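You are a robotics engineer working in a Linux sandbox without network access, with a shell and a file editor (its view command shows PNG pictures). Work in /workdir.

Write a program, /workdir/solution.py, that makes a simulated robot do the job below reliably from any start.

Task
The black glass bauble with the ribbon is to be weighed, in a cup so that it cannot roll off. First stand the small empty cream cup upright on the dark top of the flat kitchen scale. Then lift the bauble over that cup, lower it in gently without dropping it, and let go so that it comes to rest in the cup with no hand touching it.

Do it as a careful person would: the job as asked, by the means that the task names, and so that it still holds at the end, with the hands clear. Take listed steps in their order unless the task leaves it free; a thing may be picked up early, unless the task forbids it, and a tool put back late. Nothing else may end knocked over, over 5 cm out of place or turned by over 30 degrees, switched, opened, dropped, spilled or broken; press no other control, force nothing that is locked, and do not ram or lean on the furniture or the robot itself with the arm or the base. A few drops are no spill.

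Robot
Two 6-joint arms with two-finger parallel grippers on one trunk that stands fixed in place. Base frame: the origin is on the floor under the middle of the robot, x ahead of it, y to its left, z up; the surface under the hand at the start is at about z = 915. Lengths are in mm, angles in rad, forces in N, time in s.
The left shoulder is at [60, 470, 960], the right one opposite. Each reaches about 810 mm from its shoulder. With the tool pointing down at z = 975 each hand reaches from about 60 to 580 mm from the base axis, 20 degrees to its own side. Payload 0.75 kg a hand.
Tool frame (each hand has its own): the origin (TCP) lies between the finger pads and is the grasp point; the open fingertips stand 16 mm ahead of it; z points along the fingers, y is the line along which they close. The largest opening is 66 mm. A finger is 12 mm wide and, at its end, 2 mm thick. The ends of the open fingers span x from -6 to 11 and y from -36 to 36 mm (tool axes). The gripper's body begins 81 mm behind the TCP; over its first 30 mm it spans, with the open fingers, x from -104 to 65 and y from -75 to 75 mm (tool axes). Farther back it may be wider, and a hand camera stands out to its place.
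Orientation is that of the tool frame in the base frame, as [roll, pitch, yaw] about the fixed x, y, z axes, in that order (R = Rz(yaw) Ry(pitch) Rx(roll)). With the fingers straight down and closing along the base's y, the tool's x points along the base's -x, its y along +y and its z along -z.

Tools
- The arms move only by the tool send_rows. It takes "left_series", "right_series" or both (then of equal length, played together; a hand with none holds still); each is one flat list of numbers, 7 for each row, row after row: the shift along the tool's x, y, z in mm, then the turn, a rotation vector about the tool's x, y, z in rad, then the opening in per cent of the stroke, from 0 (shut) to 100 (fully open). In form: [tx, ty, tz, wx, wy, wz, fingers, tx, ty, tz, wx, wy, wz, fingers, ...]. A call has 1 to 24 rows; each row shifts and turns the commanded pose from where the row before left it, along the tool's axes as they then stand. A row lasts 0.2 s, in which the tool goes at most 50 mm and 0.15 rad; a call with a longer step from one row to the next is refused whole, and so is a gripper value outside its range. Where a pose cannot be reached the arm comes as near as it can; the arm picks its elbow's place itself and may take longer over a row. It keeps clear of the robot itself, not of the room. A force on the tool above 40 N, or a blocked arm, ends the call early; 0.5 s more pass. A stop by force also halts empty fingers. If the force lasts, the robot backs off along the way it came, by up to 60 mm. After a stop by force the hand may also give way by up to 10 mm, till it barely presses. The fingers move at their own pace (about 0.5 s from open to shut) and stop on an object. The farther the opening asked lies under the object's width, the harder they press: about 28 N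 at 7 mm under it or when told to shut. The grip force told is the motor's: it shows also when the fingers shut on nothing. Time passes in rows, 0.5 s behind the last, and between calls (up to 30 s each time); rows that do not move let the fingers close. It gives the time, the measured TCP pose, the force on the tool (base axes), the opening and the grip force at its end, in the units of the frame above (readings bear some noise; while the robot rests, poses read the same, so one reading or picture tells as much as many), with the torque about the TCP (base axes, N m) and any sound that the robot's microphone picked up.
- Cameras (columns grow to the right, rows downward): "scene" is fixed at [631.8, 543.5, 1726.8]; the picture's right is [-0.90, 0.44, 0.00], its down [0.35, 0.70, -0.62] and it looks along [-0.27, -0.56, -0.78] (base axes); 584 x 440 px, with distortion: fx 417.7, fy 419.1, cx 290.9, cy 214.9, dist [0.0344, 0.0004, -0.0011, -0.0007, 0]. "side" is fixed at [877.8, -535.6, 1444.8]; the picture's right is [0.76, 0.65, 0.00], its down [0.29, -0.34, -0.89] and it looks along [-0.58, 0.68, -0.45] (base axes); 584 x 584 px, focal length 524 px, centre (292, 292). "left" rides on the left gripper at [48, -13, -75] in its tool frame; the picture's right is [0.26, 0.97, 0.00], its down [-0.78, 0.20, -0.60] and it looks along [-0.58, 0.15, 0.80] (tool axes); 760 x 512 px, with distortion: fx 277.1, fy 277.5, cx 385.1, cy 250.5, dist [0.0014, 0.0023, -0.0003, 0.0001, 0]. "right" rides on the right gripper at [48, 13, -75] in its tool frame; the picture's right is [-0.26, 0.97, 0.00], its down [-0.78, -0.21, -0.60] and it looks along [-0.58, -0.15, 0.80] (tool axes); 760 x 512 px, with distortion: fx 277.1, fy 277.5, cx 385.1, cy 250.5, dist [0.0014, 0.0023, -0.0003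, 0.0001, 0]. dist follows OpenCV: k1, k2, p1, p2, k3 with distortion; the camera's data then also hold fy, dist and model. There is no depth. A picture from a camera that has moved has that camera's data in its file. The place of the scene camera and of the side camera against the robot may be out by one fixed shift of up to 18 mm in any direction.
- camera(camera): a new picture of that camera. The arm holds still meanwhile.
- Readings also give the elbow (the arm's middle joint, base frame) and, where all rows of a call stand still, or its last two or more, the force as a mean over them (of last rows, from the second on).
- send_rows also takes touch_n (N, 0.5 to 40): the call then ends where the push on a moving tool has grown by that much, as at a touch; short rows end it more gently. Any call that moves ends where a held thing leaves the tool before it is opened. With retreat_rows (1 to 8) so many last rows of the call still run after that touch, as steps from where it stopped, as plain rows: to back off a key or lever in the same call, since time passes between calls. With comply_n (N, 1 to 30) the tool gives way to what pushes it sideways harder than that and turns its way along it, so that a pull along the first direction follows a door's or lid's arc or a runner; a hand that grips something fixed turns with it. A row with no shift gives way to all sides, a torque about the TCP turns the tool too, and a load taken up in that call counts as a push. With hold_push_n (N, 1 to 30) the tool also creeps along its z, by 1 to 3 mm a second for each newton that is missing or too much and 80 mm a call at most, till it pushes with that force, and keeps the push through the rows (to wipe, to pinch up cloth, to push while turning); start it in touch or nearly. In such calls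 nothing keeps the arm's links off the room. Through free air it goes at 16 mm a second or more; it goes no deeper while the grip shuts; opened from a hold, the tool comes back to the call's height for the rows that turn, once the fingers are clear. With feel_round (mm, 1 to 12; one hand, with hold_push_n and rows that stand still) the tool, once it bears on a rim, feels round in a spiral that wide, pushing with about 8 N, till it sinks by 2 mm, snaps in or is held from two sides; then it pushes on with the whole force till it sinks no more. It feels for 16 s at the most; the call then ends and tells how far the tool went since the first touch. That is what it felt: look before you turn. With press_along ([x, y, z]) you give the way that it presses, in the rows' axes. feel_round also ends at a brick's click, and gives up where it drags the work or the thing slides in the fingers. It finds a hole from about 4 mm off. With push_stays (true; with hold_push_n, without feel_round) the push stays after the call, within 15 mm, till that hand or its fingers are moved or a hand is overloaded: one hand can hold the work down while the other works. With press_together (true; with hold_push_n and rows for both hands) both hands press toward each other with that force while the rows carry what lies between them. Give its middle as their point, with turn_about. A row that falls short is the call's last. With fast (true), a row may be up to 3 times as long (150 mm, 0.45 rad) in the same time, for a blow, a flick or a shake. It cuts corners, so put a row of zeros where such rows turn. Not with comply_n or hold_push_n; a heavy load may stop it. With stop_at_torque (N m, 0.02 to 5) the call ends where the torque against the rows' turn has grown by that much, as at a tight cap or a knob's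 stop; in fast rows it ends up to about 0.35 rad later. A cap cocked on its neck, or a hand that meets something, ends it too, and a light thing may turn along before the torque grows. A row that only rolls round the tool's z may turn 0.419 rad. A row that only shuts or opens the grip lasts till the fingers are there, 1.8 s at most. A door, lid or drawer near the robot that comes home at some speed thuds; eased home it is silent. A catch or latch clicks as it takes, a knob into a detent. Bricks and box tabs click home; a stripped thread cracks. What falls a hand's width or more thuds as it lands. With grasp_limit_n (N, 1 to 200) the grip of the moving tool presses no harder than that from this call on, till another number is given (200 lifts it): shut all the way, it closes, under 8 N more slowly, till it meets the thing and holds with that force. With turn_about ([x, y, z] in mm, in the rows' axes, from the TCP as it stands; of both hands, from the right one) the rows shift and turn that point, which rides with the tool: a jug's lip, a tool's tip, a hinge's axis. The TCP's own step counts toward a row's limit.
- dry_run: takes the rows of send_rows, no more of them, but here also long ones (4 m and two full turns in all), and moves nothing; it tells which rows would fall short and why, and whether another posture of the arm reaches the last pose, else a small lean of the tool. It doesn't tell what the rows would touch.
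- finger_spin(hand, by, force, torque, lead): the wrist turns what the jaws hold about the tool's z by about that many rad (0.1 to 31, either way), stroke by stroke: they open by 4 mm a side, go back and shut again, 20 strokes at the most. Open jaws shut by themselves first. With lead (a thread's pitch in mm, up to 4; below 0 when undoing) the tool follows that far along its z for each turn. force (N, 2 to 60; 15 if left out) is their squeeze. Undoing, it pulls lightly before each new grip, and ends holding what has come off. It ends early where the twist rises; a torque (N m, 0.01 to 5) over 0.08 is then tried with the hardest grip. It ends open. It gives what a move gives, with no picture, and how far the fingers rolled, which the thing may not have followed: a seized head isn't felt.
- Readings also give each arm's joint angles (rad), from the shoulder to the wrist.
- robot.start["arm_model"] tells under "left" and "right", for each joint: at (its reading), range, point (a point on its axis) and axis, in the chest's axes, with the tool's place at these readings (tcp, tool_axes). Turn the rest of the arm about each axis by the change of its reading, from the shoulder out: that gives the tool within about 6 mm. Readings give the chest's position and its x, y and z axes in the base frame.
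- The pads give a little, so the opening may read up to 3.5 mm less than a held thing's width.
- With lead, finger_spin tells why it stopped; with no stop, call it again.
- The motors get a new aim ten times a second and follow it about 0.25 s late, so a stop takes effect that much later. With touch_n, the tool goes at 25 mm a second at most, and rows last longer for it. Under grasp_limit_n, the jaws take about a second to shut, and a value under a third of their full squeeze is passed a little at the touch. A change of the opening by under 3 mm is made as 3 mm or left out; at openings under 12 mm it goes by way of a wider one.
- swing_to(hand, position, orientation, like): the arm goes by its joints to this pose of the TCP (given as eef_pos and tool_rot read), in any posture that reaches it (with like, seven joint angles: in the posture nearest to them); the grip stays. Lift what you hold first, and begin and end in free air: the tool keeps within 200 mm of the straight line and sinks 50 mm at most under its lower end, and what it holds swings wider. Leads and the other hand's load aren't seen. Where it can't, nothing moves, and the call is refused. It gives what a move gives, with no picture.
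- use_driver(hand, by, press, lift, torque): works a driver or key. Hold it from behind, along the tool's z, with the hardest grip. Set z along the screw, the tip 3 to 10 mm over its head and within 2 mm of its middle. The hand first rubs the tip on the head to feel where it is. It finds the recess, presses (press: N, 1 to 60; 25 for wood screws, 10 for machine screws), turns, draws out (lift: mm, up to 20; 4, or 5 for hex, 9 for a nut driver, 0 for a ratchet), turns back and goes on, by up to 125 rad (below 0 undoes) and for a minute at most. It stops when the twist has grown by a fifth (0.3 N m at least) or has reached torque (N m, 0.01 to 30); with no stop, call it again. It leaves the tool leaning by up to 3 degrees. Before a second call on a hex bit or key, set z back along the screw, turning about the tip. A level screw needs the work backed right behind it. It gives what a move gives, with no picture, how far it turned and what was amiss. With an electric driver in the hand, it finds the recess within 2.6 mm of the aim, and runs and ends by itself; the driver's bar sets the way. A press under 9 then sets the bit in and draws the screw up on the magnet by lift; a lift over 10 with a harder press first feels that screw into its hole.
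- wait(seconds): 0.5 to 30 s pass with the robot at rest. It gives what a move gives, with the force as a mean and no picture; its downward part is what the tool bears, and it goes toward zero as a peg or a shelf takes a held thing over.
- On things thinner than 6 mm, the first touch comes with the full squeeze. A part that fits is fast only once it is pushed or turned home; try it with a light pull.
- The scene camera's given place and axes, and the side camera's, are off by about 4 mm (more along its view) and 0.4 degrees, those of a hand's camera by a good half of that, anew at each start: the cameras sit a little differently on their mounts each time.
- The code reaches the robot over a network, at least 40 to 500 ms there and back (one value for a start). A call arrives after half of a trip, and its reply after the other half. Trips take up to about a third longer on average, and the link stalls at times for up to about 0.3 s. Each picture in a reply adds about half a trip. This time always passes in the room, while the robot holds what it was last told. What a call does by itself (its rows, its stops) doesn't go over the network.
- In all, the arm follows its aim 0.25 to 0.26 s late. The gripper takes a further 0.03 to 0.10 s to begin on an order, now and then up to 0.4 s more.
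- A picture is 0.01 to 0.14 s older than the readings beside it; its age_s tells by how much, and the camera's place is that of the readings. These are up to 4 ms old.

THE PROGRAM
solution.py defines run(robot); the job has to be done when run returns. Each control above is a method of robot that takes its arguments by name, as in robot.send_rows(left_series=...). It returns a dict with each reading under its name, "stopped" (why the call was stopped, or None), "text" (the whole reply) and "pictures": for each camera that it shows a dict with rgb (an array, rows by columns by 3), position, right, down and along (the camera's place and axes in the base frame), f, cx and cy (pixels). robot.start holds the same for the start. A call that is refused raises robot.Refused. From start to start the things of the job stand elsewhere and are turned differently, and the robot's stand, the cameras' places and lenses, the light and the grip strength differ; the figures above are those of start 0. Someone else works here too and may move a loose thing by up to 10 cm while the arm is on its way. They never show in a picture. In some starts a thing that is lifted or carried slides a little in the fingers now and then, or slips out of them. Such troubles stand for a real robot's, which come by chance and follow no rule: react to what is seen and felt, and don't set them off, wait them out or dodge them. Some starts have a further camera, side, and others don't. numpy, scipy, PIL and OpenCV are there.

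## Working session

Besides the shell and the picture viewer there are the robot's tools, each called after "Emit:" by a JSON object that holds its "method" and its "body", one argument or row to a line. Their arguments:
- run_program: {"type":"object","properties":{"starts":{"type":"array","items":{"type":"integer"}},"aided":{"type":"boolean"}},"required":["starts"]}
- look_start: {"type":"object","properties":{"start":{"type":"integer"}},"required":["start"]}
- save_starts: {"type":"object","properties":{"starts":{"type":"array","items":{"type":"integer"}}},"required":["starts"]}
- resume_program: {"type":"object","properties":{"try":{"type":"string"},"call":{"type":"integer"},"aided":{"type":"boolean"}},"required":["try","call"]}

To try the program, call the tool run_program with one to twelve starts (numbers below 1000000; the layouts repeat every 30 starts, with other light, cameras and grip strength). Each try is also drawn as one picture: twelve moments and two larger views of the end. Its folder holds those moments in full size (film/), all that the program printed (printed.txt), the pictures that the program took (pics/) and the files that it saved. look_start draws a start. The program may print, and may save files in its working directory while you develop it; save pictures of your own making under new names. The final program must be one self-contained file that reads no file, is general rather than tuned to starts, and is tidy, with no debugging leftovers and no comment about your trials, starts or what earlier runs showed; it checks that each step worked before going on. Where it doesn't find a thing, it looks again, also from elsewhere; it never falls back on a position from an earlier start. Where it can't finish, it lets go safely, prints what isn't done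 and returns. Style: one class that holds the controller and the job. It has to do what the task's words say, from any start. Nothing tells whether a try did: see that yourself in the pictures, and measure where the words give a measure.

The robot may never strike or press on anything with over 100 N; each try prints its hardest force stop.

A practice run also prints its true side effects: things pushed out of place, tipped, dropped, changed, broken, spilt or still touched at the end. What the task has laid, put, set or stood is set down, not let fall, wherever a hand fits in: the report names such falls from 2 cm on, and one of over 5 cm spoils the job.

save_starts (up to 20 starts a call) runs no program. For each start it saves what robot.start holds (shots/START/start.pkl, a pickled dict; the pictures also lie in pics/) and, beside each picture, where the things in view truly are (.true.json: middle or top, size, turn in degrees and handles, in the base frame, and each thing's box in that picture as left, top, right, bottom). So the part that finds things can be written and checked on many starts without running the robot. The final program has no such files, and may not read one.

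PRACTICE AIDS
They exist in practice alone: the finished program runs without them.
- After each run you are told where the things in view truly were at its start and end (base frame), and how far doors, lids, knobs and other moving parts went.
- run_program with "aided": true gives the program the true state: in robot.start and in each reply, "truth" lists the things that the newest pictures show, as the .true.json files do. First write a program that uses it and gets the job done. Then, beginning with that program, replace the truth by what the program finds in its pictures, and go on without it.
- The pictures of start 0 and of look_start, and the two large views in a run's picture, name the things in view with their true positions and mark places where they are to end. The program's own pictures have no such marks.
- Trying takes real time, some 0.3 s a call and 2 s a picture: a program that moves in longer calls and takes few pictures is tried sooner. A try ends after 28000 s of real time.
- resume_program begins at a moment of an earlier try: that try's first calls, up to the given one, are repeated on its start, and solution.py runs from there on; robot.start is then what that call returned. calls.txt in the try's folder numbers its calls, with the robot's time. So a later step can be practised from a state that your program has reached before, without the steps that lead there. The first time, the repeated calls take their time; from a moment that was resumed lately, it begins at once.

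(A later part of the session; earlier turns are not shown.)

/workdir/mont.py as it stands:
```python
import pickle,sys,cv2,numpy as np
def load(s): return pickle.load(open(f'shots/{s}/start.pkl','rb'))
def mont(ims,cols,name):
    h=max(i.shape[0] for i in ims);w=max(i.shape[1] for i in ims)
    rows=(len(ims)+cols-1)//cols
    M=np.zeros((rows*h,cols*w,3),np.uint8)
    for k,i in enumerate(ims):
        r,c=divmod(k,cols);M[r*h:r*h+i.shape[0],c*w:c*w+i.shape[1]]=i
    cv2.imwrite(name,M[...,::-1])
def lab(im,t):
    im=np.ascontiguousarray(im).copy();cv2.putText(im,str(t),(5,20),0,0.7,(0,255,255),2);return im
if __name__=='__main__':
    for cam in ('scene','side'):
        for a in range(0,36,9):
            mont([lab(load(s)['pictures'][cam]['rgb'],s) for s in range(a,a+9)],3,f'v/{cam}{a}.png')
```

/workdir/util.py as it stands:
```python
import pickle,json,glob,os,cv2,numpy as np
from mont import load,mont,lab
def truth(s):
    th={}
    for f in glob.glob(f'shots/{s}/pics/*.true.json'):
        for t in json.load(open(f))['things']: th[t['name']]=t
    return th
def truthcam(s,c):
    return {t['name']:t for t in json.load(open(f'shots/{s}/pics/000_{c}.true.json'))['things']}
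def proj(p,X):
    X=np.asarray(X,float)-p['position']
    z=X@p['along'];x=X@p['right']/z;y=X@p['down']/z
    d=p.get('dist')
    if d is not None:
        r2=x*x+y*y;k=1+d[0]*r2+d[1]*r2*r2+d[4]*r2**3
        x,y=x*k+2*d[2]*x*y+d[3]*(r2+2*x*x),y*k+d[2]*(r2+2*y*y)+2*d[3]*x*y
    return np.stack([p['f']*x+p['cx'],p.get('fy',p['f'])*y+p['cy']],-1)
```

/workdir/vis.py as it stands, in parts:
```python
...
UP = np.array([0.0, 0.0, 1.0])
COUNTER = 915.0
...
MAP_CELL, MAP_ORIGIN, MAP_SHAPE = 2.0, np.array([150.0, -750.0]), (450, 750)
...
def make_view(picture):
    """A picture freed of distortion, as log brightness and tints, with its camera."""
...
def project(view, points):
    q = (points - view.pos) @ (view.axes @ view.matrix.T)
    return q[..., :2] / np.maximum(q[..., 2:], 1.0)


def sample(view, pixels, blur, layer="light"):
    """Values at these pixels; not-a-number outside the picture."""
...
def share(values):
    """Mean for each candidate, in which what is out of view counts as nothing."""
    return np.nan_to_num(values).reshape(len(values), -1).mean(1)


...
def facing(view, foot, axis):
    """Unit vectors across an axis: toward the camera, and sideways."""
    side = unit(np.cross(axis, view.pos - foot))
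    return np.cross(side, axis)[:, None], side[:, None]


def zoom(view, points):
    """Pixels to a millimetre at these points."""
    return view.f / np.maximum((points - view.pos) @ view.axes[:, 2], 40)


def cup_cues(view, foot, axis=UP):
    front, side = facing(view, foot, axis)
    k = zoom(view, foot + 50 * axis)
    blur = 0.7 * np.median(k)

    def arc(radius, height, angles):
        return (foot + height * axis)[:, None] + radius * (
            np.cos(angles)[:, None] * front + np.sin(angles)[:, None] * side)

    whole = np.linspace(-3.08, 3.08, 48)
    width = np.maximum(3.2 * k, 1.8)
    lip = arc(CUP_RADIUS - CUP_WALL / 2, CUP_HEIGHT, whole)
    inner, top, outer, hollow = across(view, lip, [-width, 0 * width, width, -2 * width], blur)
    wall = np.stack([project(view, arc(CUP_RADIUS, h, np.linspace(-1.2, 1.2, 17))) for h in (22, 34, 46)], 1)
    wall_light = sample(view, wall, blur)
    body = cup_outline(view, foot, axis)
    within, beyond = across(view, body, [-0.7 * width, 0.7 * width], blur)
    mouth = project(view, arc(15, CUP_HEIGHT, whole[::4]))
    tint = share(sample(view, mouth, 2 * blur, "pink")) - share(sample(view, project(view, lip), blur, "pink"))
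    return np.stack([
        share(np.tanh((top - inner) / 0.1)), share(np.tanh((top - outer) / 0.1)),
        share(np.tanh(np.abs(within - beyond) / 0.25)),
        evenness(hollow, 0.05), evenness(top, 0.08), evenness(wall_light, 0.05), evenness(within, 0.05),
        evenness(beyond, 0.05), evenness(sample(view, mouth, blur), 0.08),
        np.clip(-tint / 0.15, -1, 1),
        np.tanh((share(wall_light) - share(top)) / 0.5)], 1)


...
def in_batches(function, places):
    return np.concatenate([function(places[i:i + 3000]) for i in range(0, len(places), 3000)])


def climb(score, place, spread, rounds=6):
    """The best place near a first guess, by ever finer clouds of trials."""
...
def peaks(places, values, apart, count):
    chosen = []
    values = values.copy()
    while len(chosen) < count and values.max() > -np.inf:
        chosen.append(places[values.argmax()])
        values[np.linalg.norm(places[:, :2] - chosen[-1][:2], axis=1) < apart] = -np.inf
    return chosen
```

View /workdir/v/a.png

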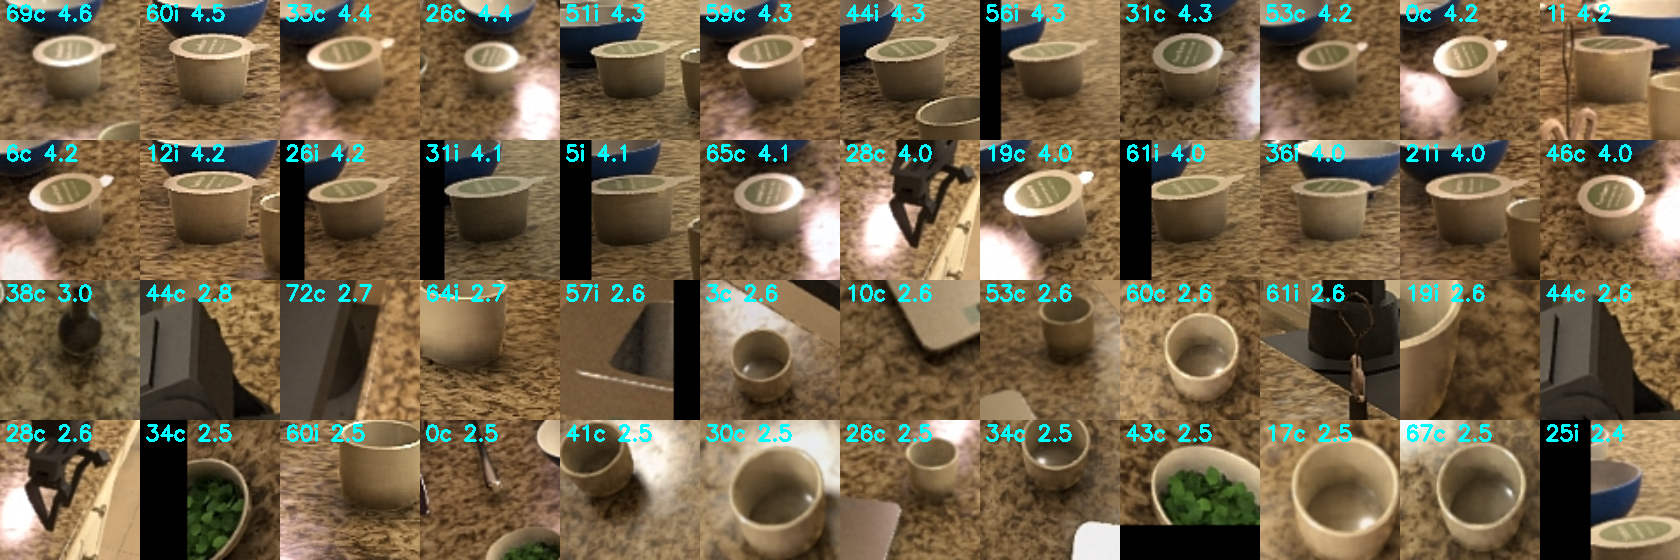

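```bash
cd /workdir; python3 - <<'E'
s=open('vis.py').read()
s=s.replace('''    tint = share(sample(view, mouth, 2 * blur, "pink")) - share(sample(view, project(view, lip), blur, "pink"))''','''    tint = share(sample(view, mouth, blur, "pink") - sample(view, wall[:, 2, 2:14], blur, "pink"))''')
s=s.replace("np.clip(-tint / 0.15, -1, 1),","np.clip(-tint / 0.1, -1, 1),")
s+='''

FINGER_HULL = np.array([[13, -2, 19], [13, 5, 19], [-8, -2, 19], [-8, 5, 19], [16, -2, -30], [19, 30, -35],
                        [19, 60, -50], [14, -2, -60], [-30, -2, -78], [-30, 70, -78], [19, 60, -75]], float)


def hide_fingers(view, tcp, axes, opening):
    """Blank out the fingers in a hand camera's view."""
    for sign in (-1, 1):
        points = tcp + ((FINGER_HULL + [0, opening / 2, 0]) * [1, sign, 1]) @ axes.T
        hull = cv2.convexHull(project(view, points).astype(np.int32))
        for layer in view.layers.values():
            cv2.fillConvexPoly(layer, hull, np.nan)


def plan_view(view):
    """The counter's grain as this view shows it from above, and where it shows any."""
    half = MAP_CELL / 2
    corner = np.r_[MAP_ORIGIN - half / 2, COUNTER] - view.pos
    to_picture = view.matrix @ view.axes.T @ np.c_[[0, half, 0], [half, 0, 0], corner]
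    fine = cv2.warpPerspective(view.layers["light"], to_picture, (2 * MAP_SHAPE[1], 2 * MAP_SHAPE[0]),
                               flags=cv2.INTER_LINEAR | cv2.WARP_INVERSE_MAP, borderValue=np.nan)
    light = cv2.resize(fine, MAP_SHAPE[::-1], interpolation=cv2.INTER_AREA)
    x = (MAP_ORIGIN[0] + MAP_CELL * np.arange(MAP_SHAPE[0]) - view.pos[0])[:, None]
    y = MAP_ORIGIN[1] + MAP_CELL * np.arange(MAP_SHAPE[1]) - view.pos[1]
    drop = view.pos[2] - COUNTER
    seen = (np.isfinite(light) & (np.hypot(x, y) < 6 * drop)
            & (x * view.axes[0, 2] + y * view.axes[1, 2] > drop * view.axes[2, 2]))
    light, weight = np.where(seen, light, 0).astype(np.float32), seen.astype(np.float32)
    sharp, soft = (cv2.GaussianBlur(light, (0, 0), s) / (cv2.GaussianBlur(weight, (0, 0), s) + 1e-6)
                   for s in (0.8, 4))
    return np.clip(sharp - soft, -0.3, 0.3) * weight, seen


def graininess(grain):
    """Near 1 on the bare counter, near 0 on smooth things and out of view."""
    fine = grain - cv2.GaussianBlur(grain, (0, 0), 1.5)
    return cv2.GaussianBlur(np.minimum(np.abs(fine) / 0.015, 1), (0, 0), 4)


def grain_matches(grain, seen, counter_map, reach, eye):
    """Points of the counter as a view places them, and where the map has the same grain."""
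    half = 11
    whole = cv2.erode(seen.astype(np.uint8), np.ones((2 * half + 1, 2 * half + 1), np.uint8)) > 0
    usable = whole & (graininess(grain) > 0.3)
    cells = np.argwhere(usable[half::half, half::half]) * half + half
    cells = cells[np.argsort(np.linalg.norm(MAP_ORIGIN + MAP_CELL * cells - eye[:2], axis=1))][:900]
    padded = np.pad(counter_map, reach)
    pairs = []
    for i, j in cells[::1 + len(cells) // 350]:
        span = 2 * (half + reach) + 1
        fit = cv2.matchTemplate(padded[i - half:, j - half:][:span, :span],
                                grain[i - half:i + half + 1, j - half:j + half + 1], cv2.TM_CCOEFF_NORMED)
        a, b = np.unravel_index(fit.argmax(), fit.shape)
        if fit[a, b] > 0.45 and 0 < a < 2 * reach and 0 < b < 2 * reach:
            shift = [n - reach + 0.5 * (low - high) / (low - 2 * top + high - 1e-9)
                     for n, (low, top, high) in ((a, fit[a - 1:a + 2, b]), (b, fit[a, b - 1:b + 2]))]
            pairs.append([[i, j], [i + shift[0], j + shift[1]]])
    pairs = MAP_ORIGIN + MAP_CELL * np.reshape(pairs, (-1, 2, 2))
    pairs = np.concatenate([pairs, np.full((len(pairs), 2, 1), COUNTER)], -1)
    return pairs[:, 0], pairs[:, 1]


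def register(view, counter_map):
    """Correct a view's camera pose by matching the counter's grain. Tells whether that worked."""
    given = view.pos, view.axes
    for reach, tolerance in ((36, 5.0), (8, 2.5), (3, 1.5)):
        placed, mapped = grain_matches(*plan_view(view), counter_map, reach, view.pos)
        pixels = project(view, placed)
        agree = None
        if len(pixels) >= 10:
            agree = cv2.solvePnPRansac(mapped, pixels, view.matrix, None, iterationsCount=600,
                                       reprojectionError=tolerance, flags=cv2.SOLVEPNP_AP3P)[3]
        if agree is None or len(agree) < (8 if reach > 8 else 15):
            view.pos, view.axes = given
            return False
        pos, axes, agree = view.pos, view.axes, agree.ravel()

        def misfit(change):
            view.pos, view.axes = pos + change[:3], Rotation.from_rotvec(change[3:] / 300).as_matrix() @ axes
            return np.r_[(project(view, mapped[agree]) - pixels[agree]).ravel(), change / 40]

        misfit(least_squares(misfit, np.zeros(6), loss="soft_l1", f_scale=0.6).x)
    view.count = len(agree)
    turn = Rotation.from_matrix(view.axes @ given[1].T).magnitude()
    if turn > 0.2 or np.linalg.norm(view.pos - given[0]) > 80:
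        view.pos, view.axes = given
        return False
    return True


def extend_map(counter_map, view):
    """The map with its blank parts filled from a registered view."""
    grain, _ = plan_view(view)
    return np.where(graininess(grain) > graininess(counter_map) + 0.2, grain, counter_map)
'''
open('vis.py','w').write(s)
E
cat > t7.py <<'E'
from util import *
from vis import *
import time
def pose(l,h):return np.array(l[h+'_eef_pos']),Rotation.from_euler('xyz',l[h+'_tool_rot']).as_matrix()
def views(s,verbose=True,side=True):
    st=load(s);V={c:make_view(p) for c,p in st['pictures'].items() if side or c!='side'}
    M=plan_view(V['scene'])[0];out=[V['scene']];txt=f'{s}'
    for c in ('side','left','right'):
        if c not in V:continue
        v=V[c];p0,R0=v.pos,v.axes
        if c!='side':hide_fingers(v,*pose(st,c),st[c+'_grip_width'])
        t=time.time();ok=register(v,M)
        if ok:
            M=extend_map(M,v);out.append(v);dR=v.axes@R0.T
            d=v.pos-p0 if c=='side' else v.pos+dR@(pose(st,c)[0]-p0)-pose(st,c)[0]
            txt+=f' | {c} {v.count} {np.round(d).astype(int)} {np.round(np.degrees(Rotation.from_matrix(dR).as_rotvec()),1)}'
        else:txt+=f' | {c} FAIL'
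    if verbose:print(txt)
    return out,M
if __name__=='__main__':
    t=time.time()
    for s in range(30):V,M=views(s)
    print(time.time()-t)
    V,M=views(8)
    a=np.vstack([np.clip(128+400*M,0,255),255*graininess(M)]).astype(np.uint8)
    log=pickle.load(open('runs/003_start2/log.pkl','rb'));ims=[]
    for i in (0,4,5,9):
        c,r,l=log[i];v=make_view(r['pictures'][c]);hide_fingers(v,*pose(l,c),l[c+'_grip_width'])
        im=r['pictures'][c]['rgb'].copy();im[np.isnan(v.layers['light']),2]=140;ims.append(cv2.resize(im,(380,256)))
    ims=np.vstack([np.hstack(ims[:2]),np.hstack(ims[2:]),np.zeros((388,760,3),np.uint8)])
    cv2.imwrite('v/a.png',np.hstack([np.dstack([a]*3),ims[...,::-1]]))
E
python3 t7.py
```

```text
0 | side 196 [ 9 -5 -9] [-0.2 -0.2 -0.1] | left 179 [11  3 -2] [ 5.5 -7.   4.8] | right 160 [ 0 12  1] [ 0.8 -0.6  0.8]
1 | side 95 [-20   1  -5] [0.1 0.2 0.4] | left 35 [ -2 -10   2] [-0.2  0.5 -0.4] | right 166 [  6 -25   3] [-4.  -1.9 -1.4]
2 | side 91 [-12 -38  12] [-0.2 -0.5 -0.5] | left 26 [-21  -2   6] [-1.9  1.7 -1.7] | right 56 [-28 -18  12] [ 0.7  0.8 -0.4]
3 | side 155 [-4  2 -5] [0.2 0.  0.3] | left 89 [-5  7  3] [-2.3  3.2  0.8] | right 106 [2 2 3] [ 5.4 -1.4  0.7]
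4 | side 121 [-15  33   6] [ 0.  -0.2 -0. ] | left 68 [-26  13   6] [-4.2  0.7 -1.3] | right 65 [-23 -13   2] [-5.4 -1.3  1.6]
5 | side 98 [-8 23  0] [ 0.2 -0.1  0.4] | left 106 [-3 10  9] [-0.8 -0.8  2.5] | right 69 [-1  1  4] [ 2.4 -0.3  1.7]
6 | side 101 [  7 -14  -6] [ 0.3 -0.1  0.4] | left 124 [-13 -10   3] [-1.1  0.4 -1.1] | right 145 [-15 -16   7] [ 1.4  2.5 -0.3]
7 | side 147 [19  8  3] [-0.  -0.5  0.3] | left 80 [ 2  6 11] [0.9 3.5 0.1] | right 138 [ 11 -10  10] [-2.2  0.4 -3.6]
8 | side 207 [  5 -10  -7] [-0.1 -0.1  0.3] | left 139 [  4  -2 -11] [ 5.2 -3.9  8.1] | right 73 [  4 -11   0] [-3.7 -0.  -0.4]
9 | side 120 [-10  -9  -7] [-0.1 -0.1 -0.4] | left 80 [-1 -7  4] [ 2.8  0.8 -1.8] | right 77 [ -4 -12   3] [-1.1 -0.8 -4.2]
10 | side 159 [ -8 -38   0] [-0.  -0.2 -0.3] | left 82 [-15 -25   6] [-2.5 -1.9  3. ] | right 81 [-11 -32   6] [-2.1  3.8  1.2]
11 | side 97 [  3 -12  -1] [-0.1 -0.3  0.2] | left 30 [-10   6   9] [-5.1 -0.3  4.4] | right 160 [-10  -5  11] [-0.8  2.9  1.6]
12 | side 114 [-2 13 -6] [-0.2 -0.2 -0.3] | left 52 [-9 21  0] [ 0.2  0.4 -1.7] | right 139 [-17  15   9] [ 3.1  1.1 -5.6]
13 | side 143 [13 -4 -6] [0.  0.  0.9] | left 72 [-4 -4  2] [-0.5  0.8  2.3] | right 63 [ 1 -7 -4] [-0.1  0.3  1.3]
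14 | side 188 [  7 -18  -4] [-0.1 -0.2  0.2] | left 93 [6 5 3] [ 1.4 -0.5 -0.2] | right 96 [ 6 -8  4] [ 0.4 -0.1  1.3]
15 | side 157 [-2  7 -2] [ 0.2  0.1 -0.1] | left 121 [-6 10 -2] [-1.5  0.4  1. ] | right 105 [-1 11  2] [ 2.9 -1.3  2.7]
16 | side 123 [-1 -8 -2] [-0.6  0.1 -0.1] | left 83 [  6 -12   0] [-2.4  2.5  2.8] | right 68 [ 8 -8  4] [ 0.3 -1.5 -1.2]
17 | side 69 [  8  11 -10] [ 0.1  0.2 -0.1] | left 118 [ 4 -9  1] [ 1.  -3.5 -3.3] | right 106 [ -1 -19   6] [-2.6  2.7  0.5]
18 | side 84 [-4 24 -2] [-0.   0.  -0.1] | left 73 [ 3 14  4] [2.8 0.  1.6] | right 186 [-5  2  4] [-0.4 -0.8 -1.9]
19 | side 169 [  5 -16  -6] [0.1 0.2 0.4] | left 84 [-12  -1   3] [ 0.6  0.3 -0.3] | right 149 [-10 -10   3] [0.8 0.8 3. ]
20 | side 124 [ -3 -20   5] [-0.2 -0.2  0.1] | left 30 [-8  1  3] [-2.3  0.   1.9] | right 27 [ -9 -17   6] [-0.7  0.3  1. ]
21 | side 203 [-1 18 -5] [-0.1  0.1 -0.2] | left 48 [-9 17  3] [-1.6  0.   1.4] | right 160 [-12  10   6] [ 0.7  0.5 -0.5]
22 | side 155 [-10  11  -3] [ 0.  -0.3  0.3] | left 96 [-17   5   1] [ 1.4 -0.7  1.6] | right 67 [-13   0   0] [-2.6 -1.   0.3]
23 | side 128 [ 5 47  2] [-0.2 -0.2  0.3] | left 40 [-18  29  21] [1.6 2.1 3.1] | right 59 [-26   5  21] [ 1.4  3.7 -0.1]
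24 | side 94 [14 20 -4] [-0.1 -0.1 -0. ] | left 67 [-10   0   4] [ 2.1 -3.4  0.9] | right 99 [-20   8   9] [ 2.1 -1.9  0.1]
25 | side 106 [ 8 47  2] [-0.3 -0.2 -0.1] | left 73 [-1 31 14] [-0.6  1.4 -4.9] | right 85 [ 6 10 14] [ 1.3 -1.   3.5]
26 | side 156 [-3 -1 -4] [-0.1  0.3  0.2] | left 59 [-5  1  4] [-3.2  1.5  4.3] | right 236 [  0 -12   4] [-1.1  2.4 -1.9]
27 | side 81 [ 9 -1 -5] [-0.4  0.2  0.3] | left FAIL | right 133 [10 -3  0] [-2.9 -4.7  4.9]
28 | side 94 [ 19 -22   6] [-0.3  0.4  0.2] | left 26 [11 -4 12] [-1.2  3.  -1. ] | right 155 [  9 -15   4] [ 3.4  3.4 -2.6]
29 | side 125 [-15   8   2] [0.3 0.1 0.3] | left 70 [-22   6   5] [ 1.1  1.4 -0.3] | right 97 [-21  -3  -1] [-0.4 -2.1 -0.2]
43.80876684188843
8 | side 207 [  5 -10  -7] [-0.1 -0.1  0.3] | left 139 [  4  -2 -11] [ 5.2 -3.9  8.1] | right 73 [  4 -11   0] [-3.7 -0.  -0.4]
```

View /workdir/v/a.png

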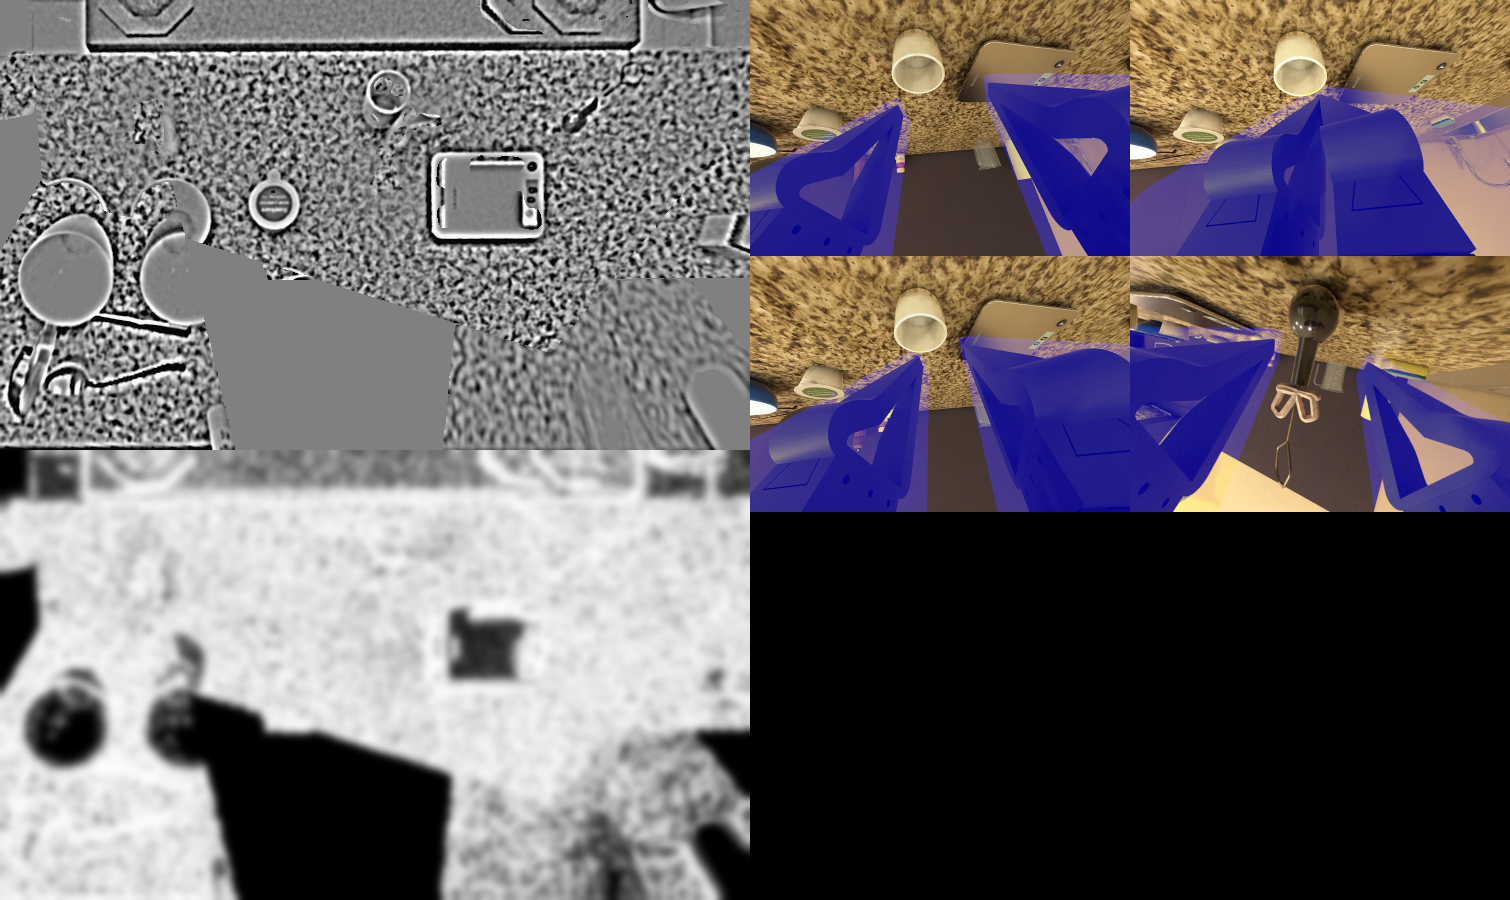

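```bash
cd /workdir
python3 - <<'E'
import pickle
for c,r,l in pickle.load(open('runs/003_start2/log.pkl','rb')):
    if c in('left','right'):print(c,l[c+'_eef_pos'],l[c+'_joint angles'],l[c+'_elbow'])
E
python3 - <<'E'
s=open('/workdir/vis.py').read()
s=s.replace("if turn > 0.2 or np.linalg.norm(view.pos - given[0]) > 80","if turn > 0.3 or np.linalg.norm(view.pos - given[0]) > 90")
open('/workdir/vis.py','w').write(s)
E
cat > t8.py <<'E'
from t7 import *
import sys
WS={'cup':(cup_cues,np.array([3,1,1.2,1,-1,.7,.7,-.4,.7,-1,0]),'tasting cup'),'bauble':(bauble_cues,np.array([2,1.5,1,.2,0,0,.6,-2.2,.4]),'glass bauble'),
 'scale':(scale_cues,np.array([3,.5,1,1,-2,.7,-.7]),'kitchen scale')}
out={k:[] for k in WS}
for s in range(int(sys.argv[1]),80,2):
    V,M=views(s,False);st=load(s);T=truth(s)
    for name,(cues,W,key) in WS.items():
        if name=='scale':
            g=np.stack(np.meshgrid(np.arange(300,760,10.),np.arange(-500,500,10.),[915.],np.radians(np.arange(0,180,10.)),indexing='ij'),-1).reshape(-1,4);t=np.array(T['kitchen scale pan']['top'][:2])+[0,18]
        else:
            g=np.stack(np.meshgrid(np.arange(220,800,4.),np.arange(-650,650,4.),[915.],indexing='ij'),-1).reshape(-1,3);t=np.array(T[key]['centre'][:2])
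        v=V[0];h,w=v.layers['light'].shape
        u=project(v,g[:,:3]+[0,0,30]);G=g[(u>0).all(1)&(u[:,0]<w)&(u[:,1]<h)]
        sc=lambda P:cues(v,P)@W
        t0=time.time()
        pk=peaks(G,in_batches(sc,G),25,8)
        if name=='scale':pk=[climb(sc,p+[0,0,0,a],[4,4,0,.06],4) for p in pk[:4] for a in(0,np.pi)]
        else:pk=[climb(sc,p,[3,3,0],3) for p in pk]
        P=np.array([p for p,_ in pk]);F=np.array([cues(v,p[None])[0] for p in P]);d=np.linalg.norm(P[:,:2]-t,axis=1)
        O=np.array([[climb(lambda P:cues(o,P)@W,p,[2,2,0,0][:len(p)],3)[1] for o in V[1:]] for p in P])
        out[name].append((s,P,F,d,O,time.time()-t0))
pickle.dump(out,open(f'mv{sys.argv[1]}.pkl','wb'))
E
cat > t9.py <<'E'
import pickle,numpy as np
np.set_printoptions(precision=2,suppress=True,linewidth=170)
A=[pickle.load(open(f'mv{i}.pkl','rb')) for i in(0,1)]
WS={'cup':np.array([3,1,1.2,1,-1,.7,.7,-.4,.7,-1,0]),'bauble':np.array([2,1.5,1,.2,0,0,.6,-2.2,.4]),'scale':np.array([3,.5,1,1,-2,.7,-.7])}
for n,W in WS.items():
    R=[];PF=[];NF=[]
    for s,P,F,d,O,t in A[0][n]+A[1][n]:
        v=F@W;ok=d<55
        if n=='scale':ok&=np.cos(P[:,3])>.99
        if not ok.any():print('miss',s,P[v.argmax()],v.max());continue
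        i=np.where(ok,v,-9).argmax();j=np.where(~ok,v,-9).argmax();PF.append(F[i]);NF.append(F[j])
        R.append((v[i]-v[j],s,v[i],v[j],d[i],d[j],t,*np.r_[O[i],0,0][:3],*np.r_[O[j],0,0][:3]))
    R=np.array(sorted(R));print(n,np.percentile(R[:,2],[0,5,50]),np.percentile(R[:,3],[50,95,100]));print(R[:6]);print(np.mean(PF,0),np.std(PF,0));print(np.mean(NF,0),np.std(NF,0))
    print('other views pos',np.percentile(R[:,7:10],[5,25,50,75],axis=0).T.ravel(),'neg',np.percentile(R[:,10:13],[50,95,100],axis=0).T.ravel())
E
export OMP_NUM_THREADS=1 OPENBLAS_NUM_THREADS=1; time (python3 t8.py 0 & python3 t8.py 1; wait); python3 t9.py
```

```text
right [381.2, -265.6, 1101.4] [0.602, -0.244, 0.0, 1.778, -0.075, 1.108, 0.161] [48.0, -478.0, 1266.1]
right [410.1, -251.8, 1051.5] [0.585, -0.148, 0.0, 1.862, -0.073, 0.899, 0.157] [71.9, -462.3, 1266.0]
right [425.9, -243.2, 1021.5] [0.579, -0.073, 0.0, 1.88, -0.073, 0.805, 0.157] [91.0, -450.0, 1263.9]
right [381.4, -268.6, 1095.4] [0.593, -0.25, 0.0, 1.805, -0.072, 1.087, 0.152] [46.1, -479.1, 1265.0]
right [380.7, -268.7, 1095.7] [0.595, -0.251, 0.0, 1.805, -0.075, 1.093, 0.154] [46.1, -479.1, 1265.0]
left [293.7, 339.1, 1154.0] [0.52, -0.895, 0.0, 2.258, -0.021, 0.747, 0.017] [-111.1, 568.0, 1194.1]
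left [325.7, 321.0, 1049.6] [0.513, -0.745, 0.0, 2.56, -0.017, 0.276, 0.012] [-79.1, 549.1, 1221.1]
left [367.7, 300.2, 1000.8] [0.504, -0.456, 0.0, 2.56, -0.019, 0.003, 0.014] [-8.9, 508.0, 1256.0]
left [396.2, 281.4, 990.0] [0.511, -0.3, 0.0, 2.48, 0.012, -0.07, -0.017] [31.9, 486.0, 1263.9]
miss 39 [606.11 381.07 915.  ] 3.4194176405668255
cup [3.8  4.46 5.18] [3.76 4.26 4.52]
[[  0.13   3.     3.8    3.66   3.47 494.44   2.73   5.43   0.42   0.81   0.75   0.     1.11]
 [  0.26  30.     4.09   3.84   8.48 775.29   2.58   5.46   1.42   2.98   1.9    1.04   0.  ]
 [  0.3   11.     4.71   4.4    7.66 273.75   1.98   5.4    0.     2.93   0.     0.     0.  ]
 [  0.41   6.     4.52   4.11  18.47 473.23   2.78   5.64   2.38   5.66   0.     0.     0.  ]
 [  0.44  41.     4.43   3.99   2.6   77.97   2.29   5.54   0.     1.4    2.57   0.     1.7 ]
 [  0.49  64.     4.21   3.72  30.43  81.42   2.84   5.38   0.98   0.     2.12   0.68   0.  ]]
[ 0.98  0.76  0.76  0.71  0.76  0.49  0.43  0.27  0.63  0.36 -0.77] [0.03 0.28 0.14 0.1  0.07 0.08 0.07 0.07 0.17 0.2  0.09]
[ 0.52 -0.04  0.37  0.51  0.56  0.61  0.53  0.47  0.51 -0.92  0.38] [0.15 0.21 0.19 0.19 0.14 0.17 0.16 0.19 0.21 0.26 0.51]
other views pos [4.84 5.28 5.49 5.67 0.   0.   0.   0.   0.   0.   2.93 5.43] neg [1.89 2.97 3.54 0.   3.67 3.91 0.   2.75 3.01]
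bauble [2.29 3.22 4.03] [2.23 2.65 2.84]
[[  0.15   0.     2.74   2.59  18.17 868.56   2.11   4.16   4.41   0.     0.     0.     0.  ]
 [  0.35  40.     2.65   2.3    8.   825.64   2.06   4.44   4.01   0.     0.     0.     0.06]
 [  0.5    6.     2.76   2.25   8.88 389.43   1.94   4.51   3.9    0.     0.65   0.    -0.5 ]
 [  0.51  20.     2.29   1.79   7.91 362.73   1.31   1.33   0.69   0.73   0.35   0.    -0.14]
 [  0.79  11.     3.33   2.54  11.25 818.06   1.57   4.27   2.42   0.     0.     0.     0.79]
 [  0.84   3.     3.34   2.5    7.   448.11   2.26   4.3    0.     0.    -0.05  -0.15   0.  ]]
[ 0.81  0.88  0.8  -0.01  0.59  0.64  0.74  0.25  0.88] [0.11 0.13 0.1  0.35 0.12 0.08 0.11 0.06 0.23]
[ 0.48  0.46  0.6  -0.18  0.49  0.55  0.6   0.29  0.73] [0.13 0.22 0.18 0.23 0.12 0.16 0.18 0.09 0.33]
other views pos [2.85 4.04 4.27 4.48 0.   0.   0.5  3.5  0.   0.   0.   0.  ] neg [0.   1.19 1.84 0.   0.36 1.18 0.   1.   1.43]
scale [3.92 4.22 5.01] [3.99 4.41 4.58]
[[ 0.63 47.    4.18  3.55 18.72 14.42  4.22  4.19  2.38  0.    3.64  2.19  0.  ]
 [ 0.72 22.    5.11  4.38 15.04 17.23  4.94  4.58  0.    1.52  3.71  0.    1.41]
 [ 0.74 57.    3.92  3.17  9.34  8.08  5.84  4.01  0.    0.    3.11  0.    0.  ]
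 [ 0.75 23.    4.22  3.47 14.54 38.09  4.49  4.68  0.    2.24  2.64  0.    2.32]
 [ 0.75 38.    4.92  4.17 15.04 14.14  4.46  3.83  1.3   0.    2.72  1.02  0.  ]
 [ 0.78 77.    5.16  4.38 15.89 14.34  3.68  4.5   2.7   0.13  3.58  2.32  0.12]]
[0.89 0.73 0.81 0.86 0.21 0.95 0.06] [0.11 0.1  0.06 0.06 0.05 0.08 0.04]
[0.87 0.7  0.79 0.86 0.21 0.15 0.53] [0.12 0.1  0.08 0.06 0.04 0.22 0.23]
other views pos [3.8  4.21 4.56 4.87 0.   0.   1.55 2.77 0.   0.   0.58 1.22] neg [3.63 4.25 4.54 1.23 2.9  3.46 0.66 2.1  2.54]
real	7m38.060s
user	14m13.582s
sys	0m3.557s
```

```bash
cd /workdir; cat > t10.py <<'E'
from util import *
from vis import *
np.set_printoptions(precision=2,suppress=True,linewidth=170)
out=pickle.load(open('feat_cup.pkl','rb'));W=np.array([3,1,1,1,-1,.5,.5,-.5,.5,-1,0])
A={0:[],1:[]}
for s,c,P,F,d in out:
    v=make_view(load(s)['pictures'][c]);val=F@W
    for lab_,idx in ((1,np.where(d<55,val,-9).argmax()),(0,np.where(d>=55,val,-9).argmax())):
        if lab_==0 and not(F[idx,0]>.75 and F[idx,4]>.8):continue
        foot=P[idx][None];front,side=facing(v,foot,UP);k=zoom(v,foot);blur=.7*k[0]
        arc=lambda r,h,a:project(v,(foot+h*UP)[:,None]+r*(np.cos(a)[:,None]*front+np.sin(a)[:,None]*side))
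        wh=np.linspace(-3,3,24);m=arc(20,66,wh);w=arc(39.5,48,np.linspace(-1,1,24));l=arc(37.7,66,wh)
        g=lambda u,n:np.nanmedian(sample(v,u,blur,n))
        A[lab_].append([g(m,'pink')-g(w,'pink'),g(m,'pink')-g(l,'pink'),g(m,'pink')-.45*g(m,'warmth')-g(l,'pink')+.45*g(l,'warmth'),g(m,'pink')-.45*g(m,'warmth')-g(w,'pink')+.45*g(w,'warmth'),g(l,'light')-g(arc(33,66,wh),'light'),g(l,'light')-g(arc(42,66,wh),'light')])
for k in A:print(k,len(A[k]));print(np.nanpercentile(A[k],[0,5,50,95,100],axis=0))
E
python3 t10.py
```

```text
0 49
[[-0.19 -0.12 -0.19 -0.2   0.1  -0.06]
 [-0.16 -0.09 -0.17 -0.19  0.14 -0.04]
 [-0.13 -0.04 -0.09 -0.07  0.23 -0.  ]
 [-0.09 -0.01 -0.05 -0.03  0.47  0.06]
 [-0.08 -0.01 -0.03 -0.01  0.53  0.06]]
1 160
[[-0.08  0.   -0.04 -0.05  0.13 -0.11]
 [-0.07  0.01 -0.03 -0.04  0.22 -0.02]
 [-0.03  0.04 -0.01 -0.01  0.43  0.26]
 [ 0.    0.06 -0.    0.01  0.58  0.52]
 [ 0.01  0.07  0.01  0.02  0.66  0.78]]
```

```bash
cd /workdir; cat > t11.py <<'E'
from t7 import *
ims=[]
for s,h in ((2,'right'),(13,'left')):
  st=load(s);v=make_view(st['pictures'][h]);p,R=pose(st,h)
  for sg in(-1,1):
    K=6;a,b=np.meshgrid(np.arange(-35*K,35*K)/K,np.arange(-75*K,25*K)/K)
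    X=p+np.stack([a,0*a+sg*33,b],-1)@R.T
    im=cv2.remap(st['pictures'][h]['rgb'],project(v,X).astype(np.float32),None,cv2.INTER_CUBIC);im=(255*(im/255.)**0.45).astype(np.uint8)
    for x in range(5,70,10):
        for y in range(5,100,10):cv2.circle(im,(x*K,y*K),2,(0,255,0) if x!=35 and y!=75 else (255,0,0),-1)
    ims.append(lab(im,f'{h} {sg}'))
mont(ims,4,'v/a.png')
E
python3 t11.py
```

```text
(no output)
```

View /workdir/v/a.png

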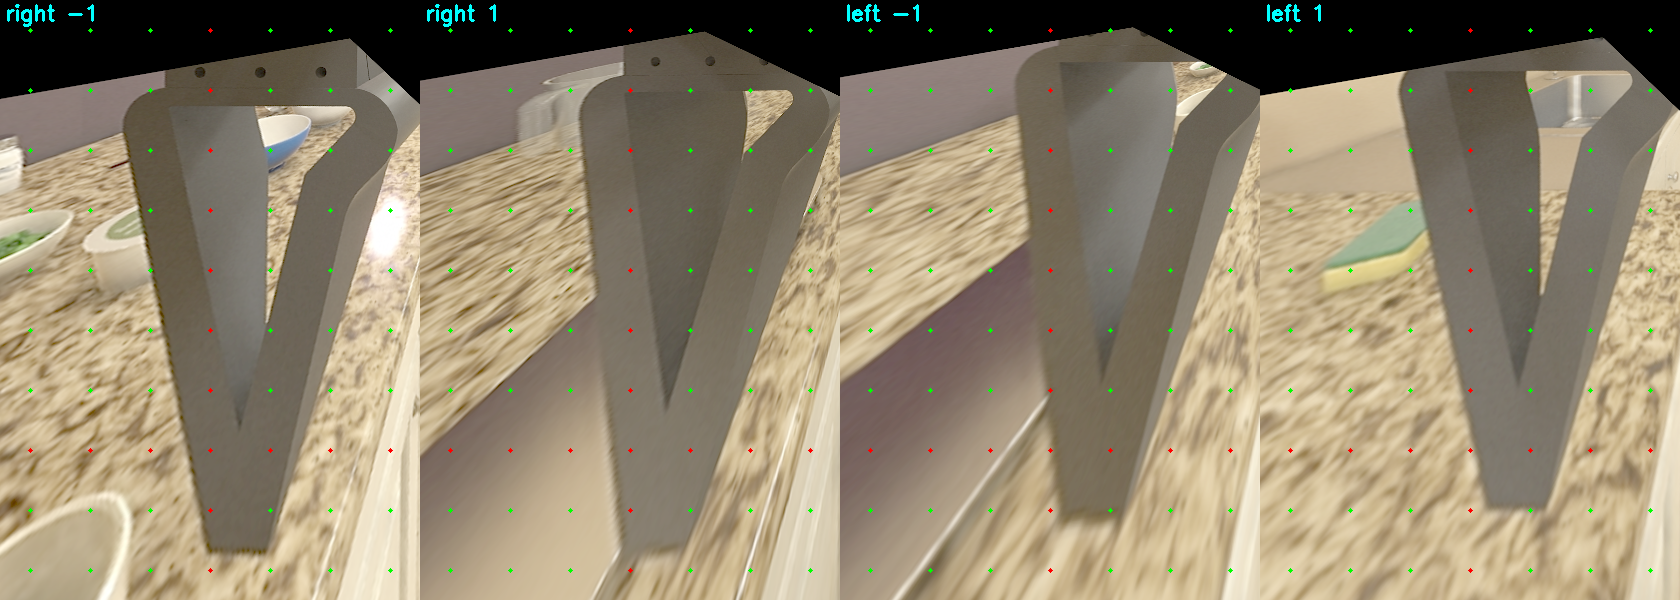

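```bash
cd /workdir
cat > t12.py <<'E'
from t7 import *
ims=[]
for h in('right','left'):
    acc=[]
    for s in range(80):
        st=load(s);v=make_view(st['pictures'][h]);p,R=pose(st,h)
        # common virtual camera
        if s==0:K0=v.matrix;R0=R.T@v.axes;p0=R.T@(v.pos-p);print(h,p0,np.round(R0,3))
        if s<6:print(np.round(R.T@(v.pos-p),1),v.f,st['pictures'][h]['dist'],st['pictures'][h]['rgb'].shape)
        H=v.matrix@(R.T@v.axes).T@R0@np.linalg.inv(K0)
        im=cv2.warpPerspective(v.layers['light'],H,(760,512),flags=cv2.WARP_INVERSE_MAP|cv2.INTER_LINEAR);acc.append(im)
    m=np.median(acc,0);m=np.clip((m-3)*110,0,255).astype(np.uint8);K=3
    im=cv2.cvtColor(cv2.resize(m[130:340,120:660],None,fx=K,fy=K),cv2.COLOR_GRAY2RGB)
    v.pos=p0;v.axes=R0;v.matrix=K0
    for sg in(-1,1):
        for pts,col in (([[-10,33,-30],[0,33,16],[10,33,16],[21,33,-30]],(0,255,0)),([[10,35,16],[21,46,-30]],(255,0,0))):
            u=((project(v,np.array(pts)*[1.,sg,1])-[120,130]+.5)*K).astype(np.int32);cv2.polylines(im,[u],False,col,1)
    ims.append(im)
mont(ims,1,'v/a.png')
E
python3 t12.py
```

```text
right [ 48.35497406  12.38063065 -75.19452419] [[-0.257 -0.776 -0.577]
 [ 0.967 -0.207 -0.152]
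 [-0.002 -0.596  0.803]]
[ 48.4  12.4 -75.2] 277.1 [ 0.0014  0.0023 -0.0003  0.0001  0.    ] (512, 760, 3)
[ 46.5  13.7 -75.2] 277.1 [ 0.0014  0.0023 -0.0003  0.0001  0.    ] (512, 760, 3)
[ 48.5  12.1 -75.1] 277.1 [ 0.0014  0.0023 -0.0003  0.0001  0.    ] (512, 760, 3)
[ 48.4  12.2 -75.4] 277.1 [ 0.0014  0.0023 -0.0003  0.0001  0.    ] (512, 760, 3)
[ 46.3  12.9 -75.2] 277.1 [ 0.0014  0.0023 -0.0003  0.0001  0.    ] (512, 760, 3)
[ 48.   13.4 -75.3] 277.1 [ 0.0014  0.0023 -0.0003  0.0001  0.    ] (512, 760, 3)
left [ 47.12244147 -12.52911587 -75.65624075] [[ 0.256 -0.776 -0.577]
 [ 0.967  0.204  0.154]
 [-0.002 -0.597  0.802]]
[ 47.1 -12.5 -75.7] 277.1 [ 0.0014  0.0023 -0.0003  0.0001  0.    ] (512, 760, 3)
[ 48.5 -13.  -75.7] 277.1 [ 0.0014  0.0023 -0.0003  0.0001  0.    ] (512, 760, 3)
[ 47.3 -12.3 -75.4] 277.1 [ 0.0014  0.0023 -0.0003  0.0001  0.    ] (512, 760, 3)
[ 47.3 -12.6 -75.6] 277.1 [ 0.0014  0.0023 -0.0003  0.0001  0.    ] (512, 760, 3)
[ 48.6 -12.5 -75.6] 277.1 [ 0.0014  0.0023 -0.0003  0.0001  0.    ] (512, 760, 3)
[ 48.1 -13.4 -75.1] 277.1 [ 0.0014  0.0023 -0.0003  0.0001  0.    ] (512, 760, 3)
```

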